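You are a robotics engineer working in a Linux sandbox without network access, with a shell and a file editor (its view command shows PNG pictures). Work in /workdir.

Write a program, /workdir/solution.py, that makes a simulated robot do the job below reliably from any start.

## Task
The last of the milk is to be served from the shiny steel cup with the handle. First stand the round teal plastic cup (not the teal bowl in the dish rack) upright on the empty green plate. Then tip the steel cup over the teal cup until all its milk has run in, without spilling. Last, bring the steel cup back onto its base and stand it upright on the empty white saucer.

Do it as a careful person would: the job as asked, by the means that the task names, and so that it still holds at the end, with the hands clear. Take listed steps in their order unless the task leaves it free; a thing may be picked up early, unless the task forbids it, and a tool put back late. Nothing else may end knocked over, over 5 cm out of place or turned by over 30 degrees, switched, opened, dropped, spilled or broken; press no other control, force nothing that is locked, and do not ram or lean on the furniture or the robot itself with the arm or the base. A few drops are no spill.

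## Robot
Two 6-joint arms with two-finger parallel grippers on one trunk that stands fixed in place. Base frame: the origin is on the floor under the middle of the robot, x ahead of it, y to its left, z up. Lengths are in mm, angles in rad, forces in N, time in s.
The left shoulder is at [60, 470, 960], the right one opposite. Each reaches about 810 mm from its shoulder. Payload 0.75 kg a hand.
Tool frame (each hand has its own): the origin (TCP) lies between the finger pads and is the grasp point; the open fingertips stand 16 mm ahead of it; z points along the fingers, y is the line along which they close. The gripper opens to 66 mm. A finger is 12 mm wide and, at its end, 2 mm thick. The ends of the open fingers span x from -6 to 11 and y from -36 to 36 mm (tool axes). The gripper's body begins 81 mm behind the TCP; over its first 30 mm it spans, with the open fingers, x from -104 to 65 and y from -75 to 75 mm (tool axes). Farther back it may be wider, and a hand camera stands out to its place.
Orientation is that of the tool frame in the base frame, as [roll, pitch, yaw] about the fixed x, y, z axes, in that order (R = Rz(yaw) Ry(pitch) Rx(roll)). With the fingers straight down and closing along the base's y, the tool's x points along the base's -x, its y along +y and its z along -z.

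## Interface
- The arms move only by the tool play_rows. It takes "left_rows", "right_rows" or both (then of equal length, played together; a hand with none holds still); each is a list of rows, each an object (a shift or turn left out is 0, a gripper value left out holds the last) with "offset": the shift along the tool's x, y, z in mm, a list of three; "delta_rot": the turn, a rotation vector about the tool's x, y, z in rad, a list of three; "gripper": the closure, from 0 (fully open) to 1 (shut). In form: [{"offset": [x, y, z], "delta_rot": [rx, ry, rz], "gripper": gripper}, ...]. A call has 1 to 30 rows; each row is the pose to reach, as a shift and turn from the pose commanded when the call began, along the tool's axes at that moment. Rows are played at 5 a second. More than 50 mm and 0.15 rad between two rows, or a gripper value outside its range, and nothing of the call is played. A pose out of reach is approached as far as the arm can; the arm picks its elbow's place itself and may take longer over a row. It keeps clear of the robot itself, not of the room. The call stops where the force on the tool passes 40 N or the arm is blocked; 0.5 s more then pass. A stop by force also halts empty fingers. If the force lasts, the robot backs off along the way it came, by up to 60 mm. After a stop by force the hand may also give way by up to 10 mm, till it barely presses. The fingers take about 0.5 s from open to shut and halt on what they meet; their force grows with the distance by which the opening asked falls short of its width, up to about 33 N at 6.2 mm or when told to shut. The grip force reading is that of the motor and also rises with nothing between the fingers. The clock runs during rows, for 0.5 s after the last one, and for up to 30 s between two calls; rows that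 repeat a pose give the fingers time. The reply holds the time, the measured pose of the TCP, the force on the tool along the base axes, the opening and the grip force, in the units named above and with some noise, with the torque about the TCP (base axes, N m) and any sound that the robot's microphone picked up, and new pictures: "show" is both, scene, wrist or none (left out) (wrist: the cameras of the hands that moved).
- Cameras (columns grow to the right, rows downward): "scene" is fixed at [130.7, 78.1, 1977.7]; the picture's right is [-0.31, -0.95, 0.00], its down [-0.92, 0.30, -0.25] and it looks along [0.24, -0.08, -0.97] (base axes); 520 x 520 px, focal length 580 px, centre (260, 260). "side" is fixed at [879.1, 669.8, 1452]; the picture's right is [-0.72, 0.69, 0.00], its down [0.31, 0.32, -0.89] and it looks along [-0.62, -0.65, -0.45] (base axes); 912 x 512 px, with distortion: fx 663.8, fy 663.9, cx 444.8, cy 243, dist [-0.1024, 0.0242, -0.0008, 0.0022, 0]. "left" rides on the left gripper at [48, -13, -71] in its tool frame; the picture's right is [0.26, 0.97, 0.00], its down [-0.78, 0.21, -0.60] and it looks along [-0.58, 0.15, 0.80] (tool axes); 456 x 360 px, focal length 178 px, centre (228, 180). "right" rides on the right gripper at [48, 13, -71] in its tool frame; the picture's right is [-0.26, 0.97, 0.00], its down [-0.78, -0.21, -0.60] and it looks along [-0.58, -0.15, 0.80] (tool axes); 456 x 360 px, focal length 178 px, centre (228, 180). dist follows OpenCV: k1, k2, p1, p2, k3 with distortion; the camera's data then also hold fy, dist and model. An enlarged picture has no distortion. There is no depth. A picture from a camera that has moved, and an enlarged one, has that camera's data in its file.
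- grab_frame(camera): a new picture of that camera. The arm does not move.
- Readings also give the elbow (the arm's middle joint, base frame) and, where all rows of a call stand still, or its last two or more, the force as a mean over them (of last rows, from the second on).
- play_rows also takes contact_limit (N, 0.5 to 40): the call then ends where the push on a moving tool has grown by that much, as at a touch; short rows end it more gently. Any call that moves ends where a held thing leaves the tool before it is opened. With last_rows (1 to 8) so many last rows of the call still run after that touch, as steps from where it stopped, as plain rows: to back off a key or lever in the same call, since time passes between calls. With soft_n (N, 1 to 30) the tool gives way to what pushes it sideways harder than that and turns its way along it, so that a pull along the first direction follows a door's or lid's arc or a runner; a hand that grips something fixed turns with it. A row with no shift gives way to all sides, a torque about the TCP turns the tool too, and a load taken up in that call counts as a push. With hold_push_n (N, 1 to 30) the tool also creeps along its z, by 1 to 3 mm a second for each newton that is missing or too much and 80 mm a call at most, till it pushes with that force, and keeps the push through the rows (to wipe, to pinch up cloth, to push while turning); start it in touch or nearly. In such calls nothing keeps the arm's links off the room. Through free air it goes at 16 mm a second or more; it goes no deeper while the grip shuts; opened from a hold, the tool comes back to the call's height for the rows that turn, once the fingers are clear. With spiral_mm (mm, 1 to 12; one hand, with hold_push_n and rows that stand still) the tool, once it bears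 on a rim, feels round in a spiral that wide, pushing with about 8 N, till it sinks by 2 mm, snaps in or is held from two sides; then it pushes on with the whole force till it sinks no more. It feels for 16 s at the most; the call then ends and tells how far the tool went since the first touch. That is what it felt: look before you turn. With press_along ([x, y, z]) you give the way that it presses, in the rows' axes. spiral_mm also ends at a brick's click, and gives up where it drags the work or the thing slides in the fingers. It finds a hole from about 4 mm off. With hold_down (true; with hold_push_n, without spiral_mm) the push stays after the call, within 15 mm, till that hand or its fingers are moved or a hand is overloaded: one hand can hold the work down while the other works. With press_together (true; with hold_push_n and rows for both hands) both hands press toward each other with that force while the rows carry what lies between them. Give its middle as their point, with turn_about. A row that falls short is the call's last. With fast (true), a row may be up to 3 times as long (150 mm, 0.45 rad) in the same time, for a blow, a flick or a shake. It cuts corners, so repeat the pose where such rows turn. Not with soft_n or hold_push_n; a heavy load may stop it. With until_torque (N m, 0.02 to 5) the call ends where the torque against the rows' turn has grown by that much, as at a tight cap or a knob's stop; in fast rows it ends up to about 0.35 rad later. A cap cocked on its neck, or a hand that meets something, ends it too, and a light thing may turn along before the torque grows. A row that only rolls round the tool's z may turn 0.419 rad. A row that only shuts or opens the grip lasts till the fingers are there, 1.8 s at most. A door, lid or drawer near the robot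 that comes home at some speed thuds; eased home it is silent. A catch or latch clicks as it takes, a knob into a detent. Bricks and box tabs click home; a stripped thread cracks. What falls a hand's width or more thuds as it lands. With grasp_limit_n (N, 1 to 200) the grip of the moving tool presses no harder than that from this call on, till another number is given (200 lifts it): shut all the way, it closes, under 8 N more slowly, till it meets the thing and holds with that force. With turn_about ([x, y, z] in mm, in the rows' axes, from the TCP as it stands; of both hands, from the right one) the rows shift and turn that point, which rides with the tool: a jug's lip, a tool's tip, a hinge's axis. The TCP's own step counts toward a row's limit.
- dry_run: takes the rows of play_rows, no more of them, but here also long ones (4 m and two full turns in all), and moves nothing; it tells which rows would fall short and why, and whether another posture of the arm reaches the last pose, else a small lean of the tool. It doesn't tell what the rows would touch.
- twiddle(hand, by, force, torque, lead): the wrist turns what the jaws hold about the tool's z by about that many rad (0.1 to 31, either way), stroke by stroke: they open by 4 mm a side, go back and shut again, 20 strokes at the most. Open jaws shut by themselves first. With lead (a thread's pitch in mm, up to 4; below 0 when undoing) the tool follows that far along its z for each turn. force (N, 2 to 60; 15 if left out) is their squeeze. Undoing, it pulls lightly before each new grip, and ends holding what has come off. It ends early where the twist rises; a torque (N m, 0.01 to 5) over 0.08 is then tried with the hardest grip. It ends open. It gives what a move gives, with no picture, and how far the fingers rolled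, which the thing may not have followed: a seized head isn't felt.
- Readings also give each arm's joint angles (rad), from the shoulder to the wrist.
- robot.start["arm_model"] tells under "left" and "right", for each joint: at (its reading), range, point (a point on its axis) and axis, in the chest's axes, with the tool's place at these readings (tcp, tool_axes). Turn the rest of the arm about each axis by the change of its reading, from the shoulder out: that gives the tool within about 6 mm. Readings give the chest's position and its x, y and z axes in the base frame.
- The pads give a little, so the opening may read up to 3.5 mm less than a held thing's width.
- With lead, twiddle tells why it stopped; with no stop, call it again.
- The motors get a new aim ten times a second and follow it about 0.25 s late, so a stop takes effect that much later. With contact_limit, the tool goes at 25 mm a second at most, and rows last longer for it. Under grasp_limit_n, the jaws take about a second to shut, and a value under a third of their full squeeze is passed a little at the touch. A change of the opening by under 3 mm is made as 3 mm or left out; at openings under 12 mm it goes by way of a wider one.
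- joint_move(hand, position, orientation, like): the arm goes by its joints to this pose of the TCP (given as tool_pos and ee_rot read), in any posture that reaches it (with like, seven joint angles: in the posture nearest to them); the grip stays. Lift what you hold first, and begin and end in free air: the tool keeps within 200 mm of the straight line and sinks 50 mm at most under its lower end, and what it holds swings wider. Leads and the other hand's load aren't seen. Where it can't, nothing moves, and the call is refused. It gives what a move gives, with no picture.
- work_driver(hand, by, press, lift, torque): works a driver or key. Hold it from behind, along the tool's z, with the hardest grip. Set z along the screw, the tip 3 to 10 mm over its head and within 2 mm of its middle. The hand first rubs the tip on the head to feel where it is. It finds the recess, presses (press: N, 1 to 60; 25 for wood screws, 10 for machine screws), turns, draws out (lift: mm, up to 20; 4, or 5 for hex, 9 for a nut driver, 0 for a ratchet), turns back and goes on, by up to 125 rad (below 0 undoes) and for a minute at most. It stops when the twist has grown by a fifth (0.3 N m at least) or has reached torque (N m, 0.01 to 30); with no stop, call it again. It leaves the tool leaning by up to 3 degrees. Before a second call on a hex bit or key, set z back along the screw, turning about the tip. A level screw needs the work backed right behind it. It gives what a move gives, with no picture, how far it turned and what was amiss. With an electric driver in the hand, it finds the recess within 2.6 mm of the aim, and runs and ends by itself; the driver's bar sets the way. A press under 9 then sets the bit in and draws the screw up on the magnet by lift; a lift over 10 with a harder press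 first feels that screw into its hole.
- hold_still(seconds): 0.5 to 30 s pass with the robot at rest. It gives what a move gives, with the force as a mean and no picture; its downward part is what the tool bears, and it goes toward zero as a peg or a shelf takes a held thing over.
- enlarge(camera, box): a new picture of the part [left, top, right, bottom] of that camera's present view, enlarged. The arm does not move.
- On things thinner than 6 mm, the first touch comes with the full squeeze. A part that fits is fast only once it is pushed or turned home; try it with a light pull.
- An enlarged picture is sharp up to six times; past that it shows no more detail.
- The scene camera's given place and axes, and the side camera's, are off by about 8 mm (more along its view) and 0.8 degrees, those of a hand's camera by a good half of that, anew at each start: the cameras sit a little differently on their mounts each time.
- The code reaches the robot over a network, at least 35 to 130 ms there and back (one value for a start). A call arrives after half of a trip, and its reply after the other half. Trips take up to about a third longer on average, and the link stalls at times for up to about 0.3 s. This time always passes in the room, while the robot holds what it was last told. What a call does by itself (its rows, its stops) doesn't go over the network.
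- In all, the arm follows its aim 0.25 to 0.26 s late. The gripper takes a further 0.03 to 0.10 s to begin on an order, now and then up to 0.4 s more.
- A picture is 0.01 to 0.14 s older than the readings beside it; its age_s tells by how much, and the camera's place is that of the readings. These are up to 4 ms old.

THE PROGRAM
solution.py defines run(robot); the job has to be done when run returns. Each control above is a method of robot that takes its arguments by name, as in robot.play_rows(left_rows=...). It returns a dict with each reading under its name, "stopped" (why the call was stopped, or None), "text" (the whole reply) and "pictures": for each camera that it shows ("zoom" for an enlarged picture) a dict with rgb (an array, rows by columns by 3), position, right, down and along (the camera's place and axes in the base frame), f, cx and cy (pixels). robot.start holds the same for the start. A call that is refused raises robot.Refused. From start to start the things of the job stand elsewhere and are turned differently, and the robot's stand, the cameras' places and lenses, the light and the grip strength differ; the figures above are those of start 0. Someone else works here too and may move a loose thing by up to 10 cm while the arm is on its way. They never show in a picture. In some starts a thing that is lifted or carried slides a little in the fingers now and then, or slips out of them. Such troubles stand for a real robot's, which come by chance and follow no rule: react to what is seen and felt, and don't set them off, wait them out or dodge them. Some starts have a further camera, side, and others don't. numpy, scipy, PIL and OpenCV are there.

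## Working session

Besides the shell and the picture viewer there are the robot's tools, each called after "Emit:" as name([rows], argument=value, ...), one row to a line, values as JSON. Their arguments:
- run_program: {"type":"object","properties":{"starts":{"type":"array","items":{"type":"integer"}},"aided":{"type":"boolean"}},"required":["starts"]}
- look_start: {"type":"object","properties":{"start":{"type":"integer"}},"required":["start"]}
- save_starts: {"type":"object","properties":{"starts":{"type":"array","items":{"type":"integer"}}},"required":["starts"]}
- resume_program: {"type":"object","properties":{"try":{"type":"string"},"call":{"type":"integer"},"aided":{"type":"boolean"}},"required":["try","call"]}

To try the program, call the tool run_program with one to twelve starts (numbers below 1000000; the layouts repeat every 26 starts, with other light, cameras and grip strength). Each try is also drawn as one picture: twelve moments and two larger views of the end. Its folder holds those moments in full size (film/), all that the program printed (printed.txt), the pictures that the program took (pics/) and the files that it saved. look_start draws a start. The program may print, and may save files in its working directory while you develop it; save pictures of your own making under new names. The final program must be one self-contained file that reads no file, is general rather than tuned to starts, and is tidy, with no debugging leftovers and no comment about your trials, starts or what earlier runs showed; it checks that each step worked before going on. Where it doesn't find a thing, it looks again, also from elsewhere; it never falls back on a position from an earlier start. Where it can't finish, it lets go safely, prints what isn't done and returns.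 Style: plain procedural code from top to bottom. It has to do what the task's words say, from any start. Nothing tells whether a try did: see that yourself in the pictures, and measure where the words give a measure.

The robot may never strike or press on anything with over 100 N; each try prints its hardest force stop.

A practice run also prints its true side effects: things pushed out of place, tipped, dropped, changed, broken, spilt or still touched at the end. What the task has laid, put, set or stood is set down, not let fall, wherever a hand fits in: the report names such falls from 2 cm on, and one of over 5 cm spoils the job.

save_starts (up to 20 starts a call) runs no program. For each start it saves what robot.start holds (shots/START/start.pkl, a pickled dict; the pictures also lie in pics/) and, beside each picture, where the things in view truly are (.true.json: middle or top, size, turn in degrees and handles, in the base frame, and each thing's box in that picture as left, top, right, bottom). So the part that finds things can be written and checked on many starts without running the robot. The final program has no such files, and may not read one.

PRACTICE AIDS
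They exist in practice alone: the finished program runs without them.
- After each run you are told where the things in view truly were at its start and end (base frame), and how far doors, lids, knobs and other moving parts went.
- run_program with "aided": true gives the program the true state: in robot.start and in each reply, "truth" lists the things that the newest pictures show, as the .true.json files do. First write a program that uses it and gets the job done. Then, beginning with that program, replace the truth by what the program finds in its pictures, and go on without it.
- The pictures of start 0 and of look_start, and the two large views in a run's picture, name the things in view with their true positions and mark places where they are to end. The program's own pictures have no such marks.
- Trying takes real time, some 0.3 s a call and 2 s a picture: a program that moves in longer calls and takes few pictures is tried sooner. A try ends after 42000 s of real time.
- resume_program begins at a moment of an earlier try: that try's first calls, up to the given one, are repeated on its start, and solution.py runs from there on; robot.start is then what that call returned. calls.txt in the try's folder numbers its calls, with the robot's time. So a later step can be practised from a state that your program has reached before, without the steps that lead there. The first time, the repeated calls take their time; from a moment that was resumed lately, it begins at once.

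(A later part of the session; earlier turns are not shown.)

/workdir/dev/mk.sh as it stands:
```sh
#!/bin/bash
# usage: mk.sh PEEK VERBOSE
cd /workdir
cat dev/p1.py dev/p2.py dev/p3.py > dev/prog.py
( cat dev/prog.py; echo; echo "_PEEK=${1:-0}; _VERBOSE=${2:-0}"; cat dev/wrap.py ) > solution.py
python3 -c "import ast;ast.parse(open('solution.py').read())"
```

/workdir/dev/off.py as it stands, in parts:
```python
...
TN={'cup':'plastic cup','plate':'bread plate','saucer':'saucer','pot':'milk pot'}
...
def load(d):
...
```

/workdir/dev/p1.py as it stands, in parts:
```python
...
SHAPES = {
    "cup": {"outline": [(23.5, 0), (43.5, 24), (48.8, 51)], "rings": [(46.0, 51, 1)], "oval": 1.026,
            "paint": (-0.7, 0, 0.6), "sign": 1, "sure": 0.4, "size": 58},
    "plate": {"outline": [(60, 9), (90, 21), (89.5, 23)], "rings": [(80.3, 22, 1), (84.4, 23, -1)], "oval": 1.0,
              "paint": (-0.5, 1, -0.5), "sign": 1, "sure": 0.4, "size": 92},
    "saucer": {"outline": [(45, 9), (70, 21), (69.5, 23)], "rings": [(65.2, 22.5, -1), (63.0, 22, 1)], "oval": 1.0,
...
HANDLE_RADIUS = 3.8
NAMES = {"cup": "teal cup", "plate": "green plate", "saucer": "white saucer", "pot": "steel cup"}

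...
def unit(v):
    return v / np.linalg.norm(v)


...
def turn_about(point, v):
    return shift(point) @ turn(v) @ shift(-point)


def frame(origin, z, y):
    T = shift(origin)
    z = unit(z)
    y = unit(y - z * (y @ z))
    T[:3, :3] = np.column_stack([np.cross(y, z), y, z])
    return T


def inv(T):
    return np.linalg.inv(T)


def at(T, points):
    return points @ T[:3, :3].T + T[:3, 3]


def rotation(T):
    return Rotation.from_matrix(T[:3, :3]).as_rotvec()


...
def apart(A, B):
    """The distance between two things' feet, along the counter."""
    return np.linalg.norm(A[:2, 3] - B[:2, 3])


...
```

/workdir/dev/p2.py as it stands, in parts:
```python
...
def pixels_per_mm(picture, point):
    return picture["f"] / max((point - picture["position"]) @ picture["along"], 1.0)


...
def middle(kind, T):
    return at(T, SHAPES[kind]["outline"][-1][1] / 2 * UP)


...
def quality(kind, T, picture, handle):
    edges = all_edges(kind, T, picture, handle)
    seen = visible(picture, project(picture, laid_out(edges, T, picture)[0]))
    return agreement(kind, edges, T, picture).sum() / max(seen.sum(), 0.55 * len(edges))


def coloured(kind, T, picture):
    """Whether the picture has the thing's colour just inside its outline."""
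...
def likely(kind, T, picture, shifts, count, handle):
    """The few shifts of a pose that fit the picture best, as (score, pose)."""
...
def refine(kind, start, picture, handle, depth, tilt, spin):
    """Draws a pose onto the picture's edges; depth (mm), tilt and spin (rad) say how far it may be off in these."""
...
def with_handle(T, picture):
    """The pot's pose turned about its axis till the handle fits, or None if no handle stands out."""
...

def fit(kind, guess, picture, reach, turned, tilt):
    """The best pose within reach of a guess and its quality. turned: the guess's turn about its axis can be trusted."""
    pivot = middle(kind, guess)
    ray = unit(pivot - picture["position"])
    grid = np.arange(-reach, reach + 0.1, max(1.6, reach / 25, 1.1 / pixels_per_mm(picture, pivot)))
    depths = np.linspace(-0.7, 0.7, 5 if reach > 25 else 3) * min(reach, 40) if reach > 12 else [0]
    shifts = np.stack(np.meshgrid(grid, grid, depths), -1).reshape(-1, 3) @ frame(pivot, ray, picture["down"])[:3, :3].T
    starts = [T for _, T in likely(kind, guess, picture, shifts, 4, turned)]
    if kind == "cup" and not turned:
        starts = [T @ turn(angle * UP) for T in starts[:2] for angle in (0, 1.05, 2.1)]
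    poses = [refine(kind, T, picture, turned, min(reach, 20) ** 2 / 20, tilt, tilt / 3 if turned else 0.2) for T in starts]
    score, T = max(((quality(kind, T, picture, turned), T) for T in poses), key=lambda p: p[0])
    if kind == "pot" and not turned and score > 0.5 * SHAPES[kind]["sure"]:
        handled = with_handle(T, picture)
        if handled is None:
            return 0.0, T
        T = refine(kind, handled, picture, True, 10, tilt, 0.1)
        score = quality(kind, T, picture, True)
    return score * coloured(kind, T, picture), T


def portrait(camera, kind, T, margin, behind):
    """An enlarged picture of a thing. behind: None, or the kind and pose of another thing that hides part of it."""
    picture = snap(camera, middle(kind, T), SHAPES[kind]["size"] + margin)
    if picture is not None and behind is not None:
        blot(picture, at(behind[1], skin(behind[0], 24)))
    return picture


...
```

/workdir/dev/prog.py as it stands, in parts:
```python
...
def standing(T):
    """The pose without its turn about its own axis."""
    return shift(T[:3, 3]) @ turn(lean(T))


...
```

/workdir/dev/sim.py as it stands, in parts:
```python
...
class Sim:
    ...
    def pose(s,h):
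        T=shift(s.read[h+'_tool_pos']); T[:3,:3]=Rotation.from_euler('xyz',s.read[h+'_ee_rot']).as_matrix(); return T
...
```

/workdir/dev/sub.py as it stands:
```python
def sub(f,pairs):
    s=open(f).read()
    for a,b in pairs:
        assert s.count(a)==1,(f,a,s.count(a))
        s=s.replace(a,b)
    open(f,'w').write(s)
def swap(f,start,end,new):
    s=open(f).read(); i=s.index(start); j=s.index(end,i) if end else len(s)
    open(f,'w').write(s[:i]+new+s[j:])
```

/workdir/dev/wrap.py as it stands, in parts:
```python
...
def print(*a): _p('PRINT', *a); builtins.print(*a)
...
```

View /workdir/view/a.png

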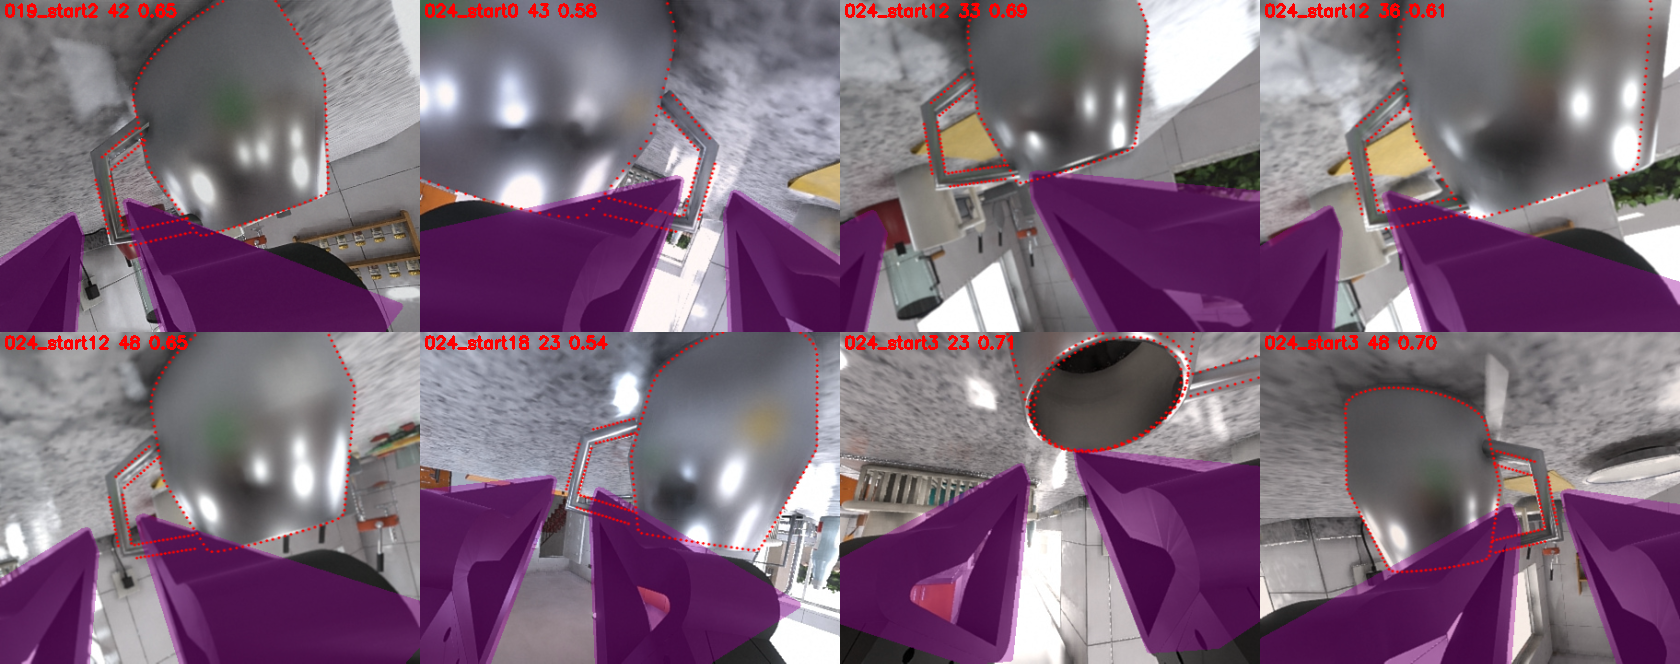

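```bash
cd /workdir; export OMP_NUM_THREADS=1; for i in 1 2 3; do cp dev/p$i.py dev/p${i}_c4.py; done; cat > /tmp/ed.py <<'EOF'
from sub import *
swap('dev/p2.py','def fit(kind, guess','def portrait(','''def shifts_round(point, picture, reach):
    """A grid of shifts, as fine across the view and along it as the picture can tell apart."""
    view = point - picture["position"]
    grid = np.arange(-reach, reach + 0.1, max(1.6, reach / 25, 1.1 / pixels_per_mm(picture, point)))
    deep = min(reach + 2, 30)
    n = min(round(deep / (0.025 * np.linalg.norm(view))), 5)
    depths = np.arange(-n, n + 1) * deep / max(n, 1)
    return np.stack(np.meshgrid(grid, grid, depths), -1).reshape(-1, 3) @ frame(point, view, picture["down"])[:3, :3].T


def best_near(kind, guess, picture, reach, handle, tilt, spin):
    """Tries shaken starts within reach of a guess, then close round the best so far. Straying counts against a pose."""
    ray, spread = unit(middle(kind, guess) - picture["position"]), np.array([tilt, tilt, spin])
    best, chosen = -np.inf, guess
    for k, shake in enumerate(SHAKES):
        centre, span, count = (guess, reach, 3) if k < 3 else (chosen, min(reach, 5), 1)
        pivot = middle(kind, centre)
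        centre = turn_about(pivot, centre[:3, :3] @ (shake * spread / 2)) @ centre
        for _, T in likely(kind, centre, picture, shifts_round(pivot, picture, span), count, handle):
            for _ in range(2):
                T = refine(kind, T, picture, handle, min(reach, 15), 0.7 * tilt, min(0.4 * spin, 0.2))
                stray = np.r_[rotation(inv(guess) @ T) / spread, (middle(kind, T) - middle(kind, guess)) @ ray / reach]
                score = quality(kind, T, picture, handle) - 0.015 * stray @ stray
                if score > best:
                    best, chosen = score, T
        if k == 2 and best < 0.4 * SHAPES[kind]["sure"]:
            break
    return chosen


def fit(kind, guess, picture, reach, turned, tilt):
    """The best pose within reach of a guess and its quality. turned: the guess's turn about its axis can be trusted."""
    T = best_near(kind, guess, picture, reach, turned, tilt, 2.0 if kind == "cup" and not turned else tilt)
    if kind == "pot" and not turned and quality(kind, T, picture, False) > 0.5 * SHAPES[kind]["sure"]:
        handled = with_handle(T, picture)
        if handled is None:
            return 0.0, T
        T = best_near(kind, handled, picture, 5, True, 0.03, 0.12)
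    return quality(kind, T, picture, True) * coloured(kind, T, picture), T


''')
sub('dev/p1.py',[('''NAMES = {''','''SHAKES = np.array([[0, 0, 0], [1, 1, 1], [-1, -1, -1], [0, 0, 0], [1, -1, 1], [-1, 1, -1],
                   [-1, -1, 1], [1, 1, -1], [-1, 1, 1], [1, -1, -1], [0, 0, 0]])
NAMES = {''')])
EOF
PYTHONPATH=$PYTHONPATH:dev python3 /tmp/ed.py; dev/mk.sh 1 1; cat > dev/t27.py <<'EOF'
from off import *
D=pickle.load(open('/tmp/close.pkl','rb')); ds=[]; t=time.time()
for e in D:
    s,T=fit('pot',e['guess'],e['pic'],max(e['args'][0],12),True,0.06); b=e['best']
    bar=np.array([72.4,0,52.3]); d=np.linalg.norm(middle('pot',T)-middle('pot',b[1])); db=np.linalg.norm(at(T,bar)-at(b[1],bar)); ds.append((s-b[0],d,db))
    if d>2.5 or db>3 or s<b[0]-0.06: print(e['name'],'old %.2f best %.2f new %.2f d %.1f bar %.1f'%(e['score'],b[0],s,d,db))
print(np.mean(ds,0),(time.time()-t)/len(D))
EOF
python3 dev/t27.py
```

```text
019_start2 29 old 0.51 best 0.77 new 0.77 d 0.1 bar 4.0
019_start2 40 old 0.64 best 0.72 new 0.66 d 7.6 bar 8.0
019_start2 41 old 0.58 best 0.66 new 0.68 d 2.2 bar 5.0
024_start0 42 old 0.60 best 0.71 new 0.73 d 10.8 bar 6.2
024_start0 43 old 0.52 best 0.58 new 0.62 d 7.0 bar 7.8
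024_start0 44 old 0.55 best 0.74 new 0.65 d 3.2 bar 0.9
024_start11 23 old 0.52 best 0.71 new 0.64 d 1.6 bar 4.9
024_start12 21 old 0.66 best 0.69 new 0.69 d 2.9 bar 1.1
024_start12 23 old 0.62 best 0.64 new 0.65 d 5.0 bar 3.6
024_start12 33 old 0.44 best 0.69 new 0.71 d 0.5 bar 8.4
024_start18 22 old 0.56 best 0.61 new 0.59 d 1.5 bar 5.1
024_start18 23 old 0.39 best 0.54 new 0.53 d 3.1 bar 7.6
024_start18 24 old 0.54 best 0.62 new 0.64 d 0.3 bar 3.2
024_start18 25 old 0.57 best 0.64 new 0.62 d 0.4 bar 3.7
024_start2 29 old 0.68 best 0.74 new 0.73 d 0.1 bar 4.4
024_start2 30 old 0.71 best 0.73 new 0.74 d 0.1 bar 4.8
024_start3 22 old 0.59 best 0.65 new 0.62 d 5.3 bar 10.1
024_start3 23 old 0.50 best 0.71 new 0.79 d 4.4 bar 8.1
024_start3 35 old 0.68 best 0.77 new 0.76 d 0.2 bar 4.0
024_start3 47 old 0.55 best 0.73 new 0.78 d 0.3 bar 10.8
024_start3 48 old 0.65 best 0.70 new 0.74 d 3.1 bar 15.6
[-1.48425086e-03  1.58299994e+00  3.44724414e+00] 0.48271368798755465
```

```bash
cd /workdir; export OMP_NUM_THREADS=1; sed -i 's/2.0 if kind == "cup" and not turned else tilt)/2.0 if kind == "cup" and not turned else tilt \/ 2)/; s/0.7 \* tilt, min(0.4 \* spin, 0.2))/0.7 * tilt, min(0.6 * spin, 0.2))/' dev/p2.py; dev/mk.sh 1 1; python3 dev/t27.py | tail -1; cat > dev/t28.py <<'EOF'
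import glob
from off import *
np.set_printoptions(precision=1,suppress=True,linewidth=200)
def tp(kind,tr):
    t=[t for t in tr if t['name']==TN[kind]]
    return t[0] if t else None
E={}
for d in sys.argv[1:]:
    L=load(d); base=None
    for i,e in enumerate(L):
        if e['kind'] is None or e['score']<0.3 or e['clock']>330: continue
        t0=time.time(); s,T=fit(e['kind'],e['guess'],e['pic'],*e['args']); dt=time.time()-t0; e['new']=T; e['pic']={k:v for k,v in e['pic'].items() if isinstance(k,str)}
        key=(e['tag'],e['cam']=='scene',e['kind']); E.setdefault(key,[]).append((e['score'],s,np.linalg.norm(middle(e['kind'],T)-middle(e['kind'],e['T'])),dt))
        if s<e['score']-0.06: print('worse',d,i,key,'%.2f %.2f'%(e['score'],s))
    for i,e in enumerate(L[:-1]):
        n=L[i+1]
        if e['tag']=='guide' and 'new' in e and n['tag'] in('guide','still_there') and n['kind']!=e['kind'] and 'new' in n and (n['kind'],e['kind']) in (('plate','cup'),('cup','pot'),('saucer','pot')):
            if n['tag']=='guide': base=n
            t=tp(e['kind'],e['truth']); b=tp(n['kind'],n['truth'])
            if not t or not b: continue
            out=[]
            for k in ('T','new'):
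                c=at(inv(standing(base[k]))@e[k],np.array([18,0,42.5]) if e['kind']=='pot' else np.array([0,0,25.5]))
                out.append(c-(np.array(t['centre'])-np.r_[b['centre'][:2],b['foot_top_z'][0]]))
            E.setdefault(('rel',e['kind'],n['kind']),[]).append(np.r_[np.linalg.norm(out[0][:2]),np.linalg.norm(out[1][:2]),out[0][2],out[1][2]])
for k,v in sorted(E.items(),key=str):
    v=np.array(v)
    print(k,len(v),np.round(v.mean(0),2).tolist(),'max',np.round(np.abs(v).max(0),1).tolist())
EOF
python3 dev/t28.py 024_start0 024_start12 024_start18 024_start3 024_start2 024_start11
```

```text
[-0.00593526  1.3480537   3.27814434] 0.44865184738522484
worse 024_start2 83 ('search', False, 'pot') 0.32 0.00
worse 024_start11 73 ('search', False, 'pot') 0.35 0.00
worse 024_start11 88 ('search', False, 'pot') 0.35 0.00
worse 024_start11 109 ('search', False, 'pot') 0.34 0.00
('closer_look', False, 'cup') 25 [0.74, 0.8, 3.04, 0.41] max [0.8, 0.9, 9.1, 0.8]
('closer_look', False, 'pot') 47 [0.58, 0.66, 3.56, 0.64] max [0.8, 0.8, 19.8, 1.4]
('find', True, 'cup') 21 [0.92, 0.93, 4.49, 0.3] max [1.0, 1.0, 13.3, 0.3]
('find', True, 'plate') 22 [0.97, 0.97, 0.69, 0.35] max [1.0, 1.0, 1.8, 0.4]
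('find', True, 'pot') 15 [0.62, 0.63, 2.65, 0.8] max [0.7, 0.7, 18.4, 0.9]
('find', True, 'saucer') 22 [0.92, 0.92, 0.65, 0.36] max [0.9, 0.9, 0.9, 0.4]
('guide', False, 'cup') 19 [0.8, 0.82, 1.64, 0.43] max [0.9, 0.9, 6.7, 0.7]
('guide', False, 'plate') 6 [0.96, 0.96, 0.15, 0.69] max [1.0, 1.0, 0.3, 0.7]
('guide', False, 'pot') 39 [0.6, 0.67, 1.9, 0.57] max [0.8, 0.8, 7.5, 1.3]
('guide', False, 'saucer') 4 [0.79, 0.8, 0.17, 0.68] max [0.9, 0.9, 0.4, 0.8]
('rel', 'cup', 'plate') 15 [4.58, 4.97, 2.94, 3.35] max [15.6, 16.7, 6.0, 7.1]
('rel', 'pot', 'cup') 28 [7.81, 7.98, -3.58, -3.86] max [16.1, 13.7, 8.8, 8.8]
('rel', 'pot', 'saucer') 11 [4.2, 4.84, 0.17, -0.39] max [8.9, 7.8, 3.7, 2.8]
('search', False, 'pot') 32 [0.34, 0.33, 11.74, 0.77] max [0.5, 0.5, 41.1, 0.9]
('search', True, 'cup') 7 [0.87, 0.86, 5.51, 0.29] max [0.9, 0.9, 10.4, 0.3]
('search', True, 'plate') 6 [0.98, 0.98, 0.72, 0.32] max [1.0, 1.0, 1.5, 0.3]
('search', True, 'pot') 6 [0.63, 0.64, 5.24, 0.8] max [0.7, 0.7, 25.3, 0.8]
('search', True, 'saucer') 6 [0.93, 0.93, 0.59, 0.34] max [0.9, 0.9, 1.0, 0.3]
('stand_on', False, 'cup') 6 [0.8, 0.81, 0.73, 0.35] max [0.9, 0.9, 2.0, 0.4]
('stand_on', False, 'pot') 4 [0.68, 0.7, 4.56, 0.6] max [0.7, 0.7, 6.9, 0.6]
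('still_there', False, 'cup') 24 [0.68, 0.73, 2.33, 0.24] max [0.9, 0.9, 8.4, 0.3]
('still_there', False, 'plate') 9 [0.96, 0.96, 0.33, 0.28] max [1.0, 1.0, 0.5, 0.3]
('still_there', False, 'saucer') 7 [0.74, 0.74, 0.45, 0.28] max [0.9, 0.9, 0.7, 0.3]
```

```bash
cd /workdir; export OMP_NUM_THREADS=1; cat dev/t11.py | head -30; time python3 dev/t11.py 2>&1 | tail -42 | cut -c1-160
```

```text
from off import *
import prog
fit0=prog.fit; LOG=[]
def fit(kind,guess,picture,*a):
    r=fit0(kind,guess,picture,*a); LOG.append((kind,guess,picture,r)); return r
prog.fit=fit
for i in range(40):
    s,th=setup(i); state['robot']=Fake(s); tr=dict(world); out=f'{i:2d}'
    for k in ('plate','saucer','cup','pot'):
        t=time.time(); LOG.clear(); T=search('scene',k,*WORK_AREA)
        sc=[round(float(l[3][0]),2) for l in LOG]
        if T is None: out+=f' | {k} NONE {sc}'
        else:
            out+=f' | {k} {(T[:3,3]-tr[k][:3,3]).round().astype(int).tolist()} {sc}'
            if k=='pot': out+=f' yaw {np.degrees(rotation(inv(tr[k])@T)[2]):.0f}'
        out+=f' {time.time()-t:.1f}s'
    print(out,flush=True)
 0 | plate [-10, -14, 11] [0.94] 1.1s | saucer [-12, -12, 6] [0.96] 1.0s | cup [-5, -14, 13] [0.93] 0.8s | pot [-1, -10, -17] [0.53] yaw 2 1.4s
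 1 | plate [2, -5, 1] [0.95] 1.0s | saucer [6, -5, 2] [0.95] 1.0s | cup [1, -10, 11] [0.91] 0.7s | pot [6, -4, -4] [0.71] yaw -3 1.4s
 2 | plate [13, 13, -6] [0.95] 1.0s | saucer [12, 13, -2] [0.93] 1.0s | cup [9, 12, 6] [0.9] 0.8s | pot [23, 26, -33] [0.68] yaw 0 1.4s
 3 | plate [-10, 22, 3] [0.48] 0.8s | saucer [-2, 20, -7] [0.93] 0.8s | cup [-18, 19, 16] [0.83] 0.6s | pot NONE [0.4, 0.0, 0.24, 0.12] 2.7s
 4 | plate NONE [] 0.7s | saucer [21, 7, 21] [0.94] 1.0s | cup [15, 3, 20] [0.73] 0.8s | pot [27, 4, -3] [0.58] yaw -3 1.5s
 5 | plate [-5, -12, -3] [0.95] 0.9s | saucer [-5, -11, -7] [0.89] 0.9s | cup [-7, -11, 11] [0.78] 0.7s | pot [2, -8, -22] [0.46] yaw -2 1.4s
 6 | plate [20, -15, 11] [0.92] 1.1s | saucer [23, -13, 9] [0.94] 1.0s | cup [19, -20, 24] [0.9] 0.8s | pot [29, -4, -16] [0.65] yaw 1 1.5s
 7 | plate [-12, 20, -3] [0.93] 1.0s | saucer [-12, 21, 0] [0.92] 1.0s | cup [-13, 19, 7] [0.89] 0.7s | pot [-7, 26, -20] [0.63] yaw 1 1.4s
 8 | plate [-12, 8, -13] [0.91] 1.0s | saucer [-13, 7, -13] [0.91] 1.0s | cup [-13, 10, -15] [0.88] 0.7s | pot NONE [0.39, 0.0, 0.29, 0.0] 3.4s
 9 | plate [-11, -2, -3] [0.43] 0.8s | saucer [-6, -1, 1] [0.92] 0.9s | cup [-11, -7, 2] [0.93] 0.6s | pot [-9, -6, 5] [0.42] yaw 1 1.3s
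10 | plate [-23, -10, -12] [0.96] 1.1s | saucer [-14, -8, -10] [0.96] 1.1s | cup [-30, -7, 3] [0.83] 0.8s | pot [-16, -14, -17] [0.51] yaw -1 1.5s
11 | plate [10, -8, -2] [0.68] 1.0s | saucer [8, -7, -2] [0.93] 1.0s | cup [9, -7, 9] [0.81] 0.7s | pot [27, -2, -35] [0.69] yaw 0 1.4s
12 | plate [-3, 4, 8] [0.85] 0.6s | saucer [-7, 5, 12] [0.88] 0.6s | cup [-1, 7, 14] [0.75] 0.4s | pot [6, 13, -16] [0.46] yaw 0 1.0s
13 | plate [-7, 19, -22] [0.94] 1.2s | saucer [-9, 19, -19] [0.96] 1.2s | cup [-9, 17, 7] [0.96] 0.9s | pot [-3, 31, -38] [0.0, 0.62] yaw 2 2.0s
14 | plate [-1, -2, -5] [0.93] 1.0s | saucer [-2, -2, -3] [0.82] 1.0s | cup [-3, -2, 11] [0.92] 0.8s | pot [0, 2, -7] [0.73] yaw 1 1.5s
15 | plate [1, -9, 3] [0.93] 1.1s | saucer [4, -6, -2] [0.87] 1.0s | cup [-9, -16, 27] [0.84] 0.8s | pot [5, -6, -2] [0.63] yaw 1 1.5s
16 | plate [-1, 4, -13] [0.92] 0.9s | saucer [5, 4, -23] [0.9] 0.9s | cup [-16, 6, 13] [0.76] 0.6s | pot [6, 3, -21] [0.0, 0.59] yaw -0 1.7s
17 | plate [23, 7, -12] [0.95] 0.9s | saucer [27, 7, -8] [0.88] 0.9s | cup [14, 8, 10] [0.83] 0.7s | pot [34, 5, -17] [0.59] yaw 1 1.5s
18 | plate [0, 9, 5] [0.77] 1.0s | saucer NONE [0.14, 0.14, 0.13, 0.19] 2.1s | cup [-2, 12, 4] [0.88] 0.7s | pot [10, 14, -23] [0.47] yaw 0 1.5s
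19 | plate [1, 11, -8] [0.62] 0.9s | saucer [-2, 13, 8] [0.92] 1.0s | cup [-3, 13, 12] [0.82] 0.6s | pot [6, 17, -9] [0.53] yaw -1 1.3s
20 | plate [-5, -15, -6] [0.97] 1.1s | saucer [-4, -13, -2] [0.93] 1.0s | cup [-12, -9, 16] [0.89] 0.8s | pot [-1, -15, -11] [0.54] yaw -1 1.5s
21 | plate [9, -12, 5] [0.97] 1.1s | saucer [15, -12, 3] [0.96] 1.2s | cup [6, -11, 17] [0.84] 0.9s | pot [22, -23, -23] [0.59] yaw -2 1.8s
22 | plate [-4, 6, 3] [0.92] 1.2s | saucer [-2, 7, 9] [0.77] 1.2s | cup [-1, 5, -1] [0.9] 1.0s | pot [6, 11, -11] [0.57] yaw -4 1.6s
23 | plate [10, -7, -1] [0.92] 1.2s | saucer [10, -6, -2] [0.95] 1.2s | cup [1, -1, 23] [0.87] 0.9s | pot [25, -7, -29] [0.66] yaw -1 1.6s
24 | plate [12, 13, -13] [0.96] 1.1s | saucer [11, 13, -15] [0.92] 1.1s | cup [1, 9, 12] [0.9] 0.9s | pot [18, 23, -27] [0.62] yaw 1 1.5s
25 | plate [-5, 2, -10] [0.92] 1.1s | saucer [-4, 6, -6] [0.97] 1.0s | cup [-13, 10, 10] [0.87] 0.8s | pot [0, 3, -15] [0.0, 0.55] yaw 2 1.9s
26 | plate [22, -4, 0] [0.92] 1.0s | saucer [24, -3, 3] [0.95] 1.0s | cup [18, -3, 12] [0.89] 0.7s | pot [32, -5, -23] [0.56] yaw 1 1.5s
27 | plate [-14, 8, -3] [0.93] 1.1s | saucer [-14, 9, 1] [0.96] 1.1s | cup [-15, 9, 1] [0.95] 0.9s | pot [-8, 13, -17] [0.63] yaw 1 1.7s
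28 | plate [15, 7, -17] [0.96] 1.2s | saucer [15, 8, -20] [0.78] 1.1s | cup [22, -3, 2] [0.89] 0.9s | pot [6, 20, -34] [0.64] yaw -2 1.6s
29 | plate [20, 8, 2] [0.92] 1.3s | saucer [21, 8, 8] [0.96] 1.2s | cup [29, 4, -3] [0.8] 0.9s | pot [41, 8, -28] [0.63] yaw -2 1.7s
30 | plate [6, -1, -2] [0.44] 1.2s | saucer [0, 0, -8] [0.94] 1.2s | cup [1, 7, 8] [0.64] 0.9s | pot NONE [0.0, 0.0, 0.23, 0.37] 3.2s
31 | plate [0, 0, 10] [0.95] 1.1s | saucer [-1, 2, 15] [0.93] 1.1s | cup [7, -4, 4] [0.73] 0.8s | pot [6, 0, 3] [0.56] yaw -2 1.5s
32 | plate [2, 4, 0] [0.89] 0.8s | saucer [6, 5, 0] [0.93] 0.9s | cup [6, 0, -4] [0.82] 0.6s | pot [15, 8, -21] [0.6] yaw -1 1.4s
33 | plate [-9, 1, -11] [0.8] 0.7s | saucer [-6, 2, -6] [0.9] 0.6s | cup [-10, -3, -11] [0.85] 0.5s | pot [-2, -1, -22] [0.0, 0.48] yaw -2 1.5s
34 | plate [-21, -5, 0] [0.9] 1.1s | saucer [-20, -2, 2] [0.91] 1.1s | cup [-19, -5, 2] [0.85] 0.8s | pot [-13, -22, -23] [0.59] yaw 1 1.5s
35 | plate [-8, 5, -3] [0.96] 1.2s | saucer [-6, 7, -4] [0.91] 1.2s | cup [-5, 3, -11] [0.79] 0.9s | pot [-8, 5, 0] [0.0, 0.65] yaw 1 2.0s
36 | plate [4, -2, -11] [0.8] 0.7s | saucer [0, -1, 0] [0.91] 0.7s | cup [0, -1, 9] [0.89] 0.6s | pot [7, 7, -25] [0.54] yaw 1 1.2s
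37 | plate [3, -7, 12] [0.82] 0.6s | saucer [5, -5, 1] [0.91] 0.6s | cup [10, -8, -1] [0.89] 0.5s | pot [26, -1, -30] [0.61] yaw -1 1.1s
38 | plate [7, -8, -18] [0.96] 1.3s | saucer [9, -7, -17] [0.86] 1.3s | cup [-7, -4, 17] [0.86] 1.0s | pot [15, -8, -32] [0.65] yaw -2 1.8s
39 | plate [2, -5, 5] [0.96] 1.1s | saucer [1, -7, 9] [0.89] 1.0s | cup [2, -7, 16] [0.93] 0.8s | pot [7, 10, -13] [0.69] yaw 1 1.6s
real	2m57.757s
user	2m45.449s
sys	0m18.679s
```

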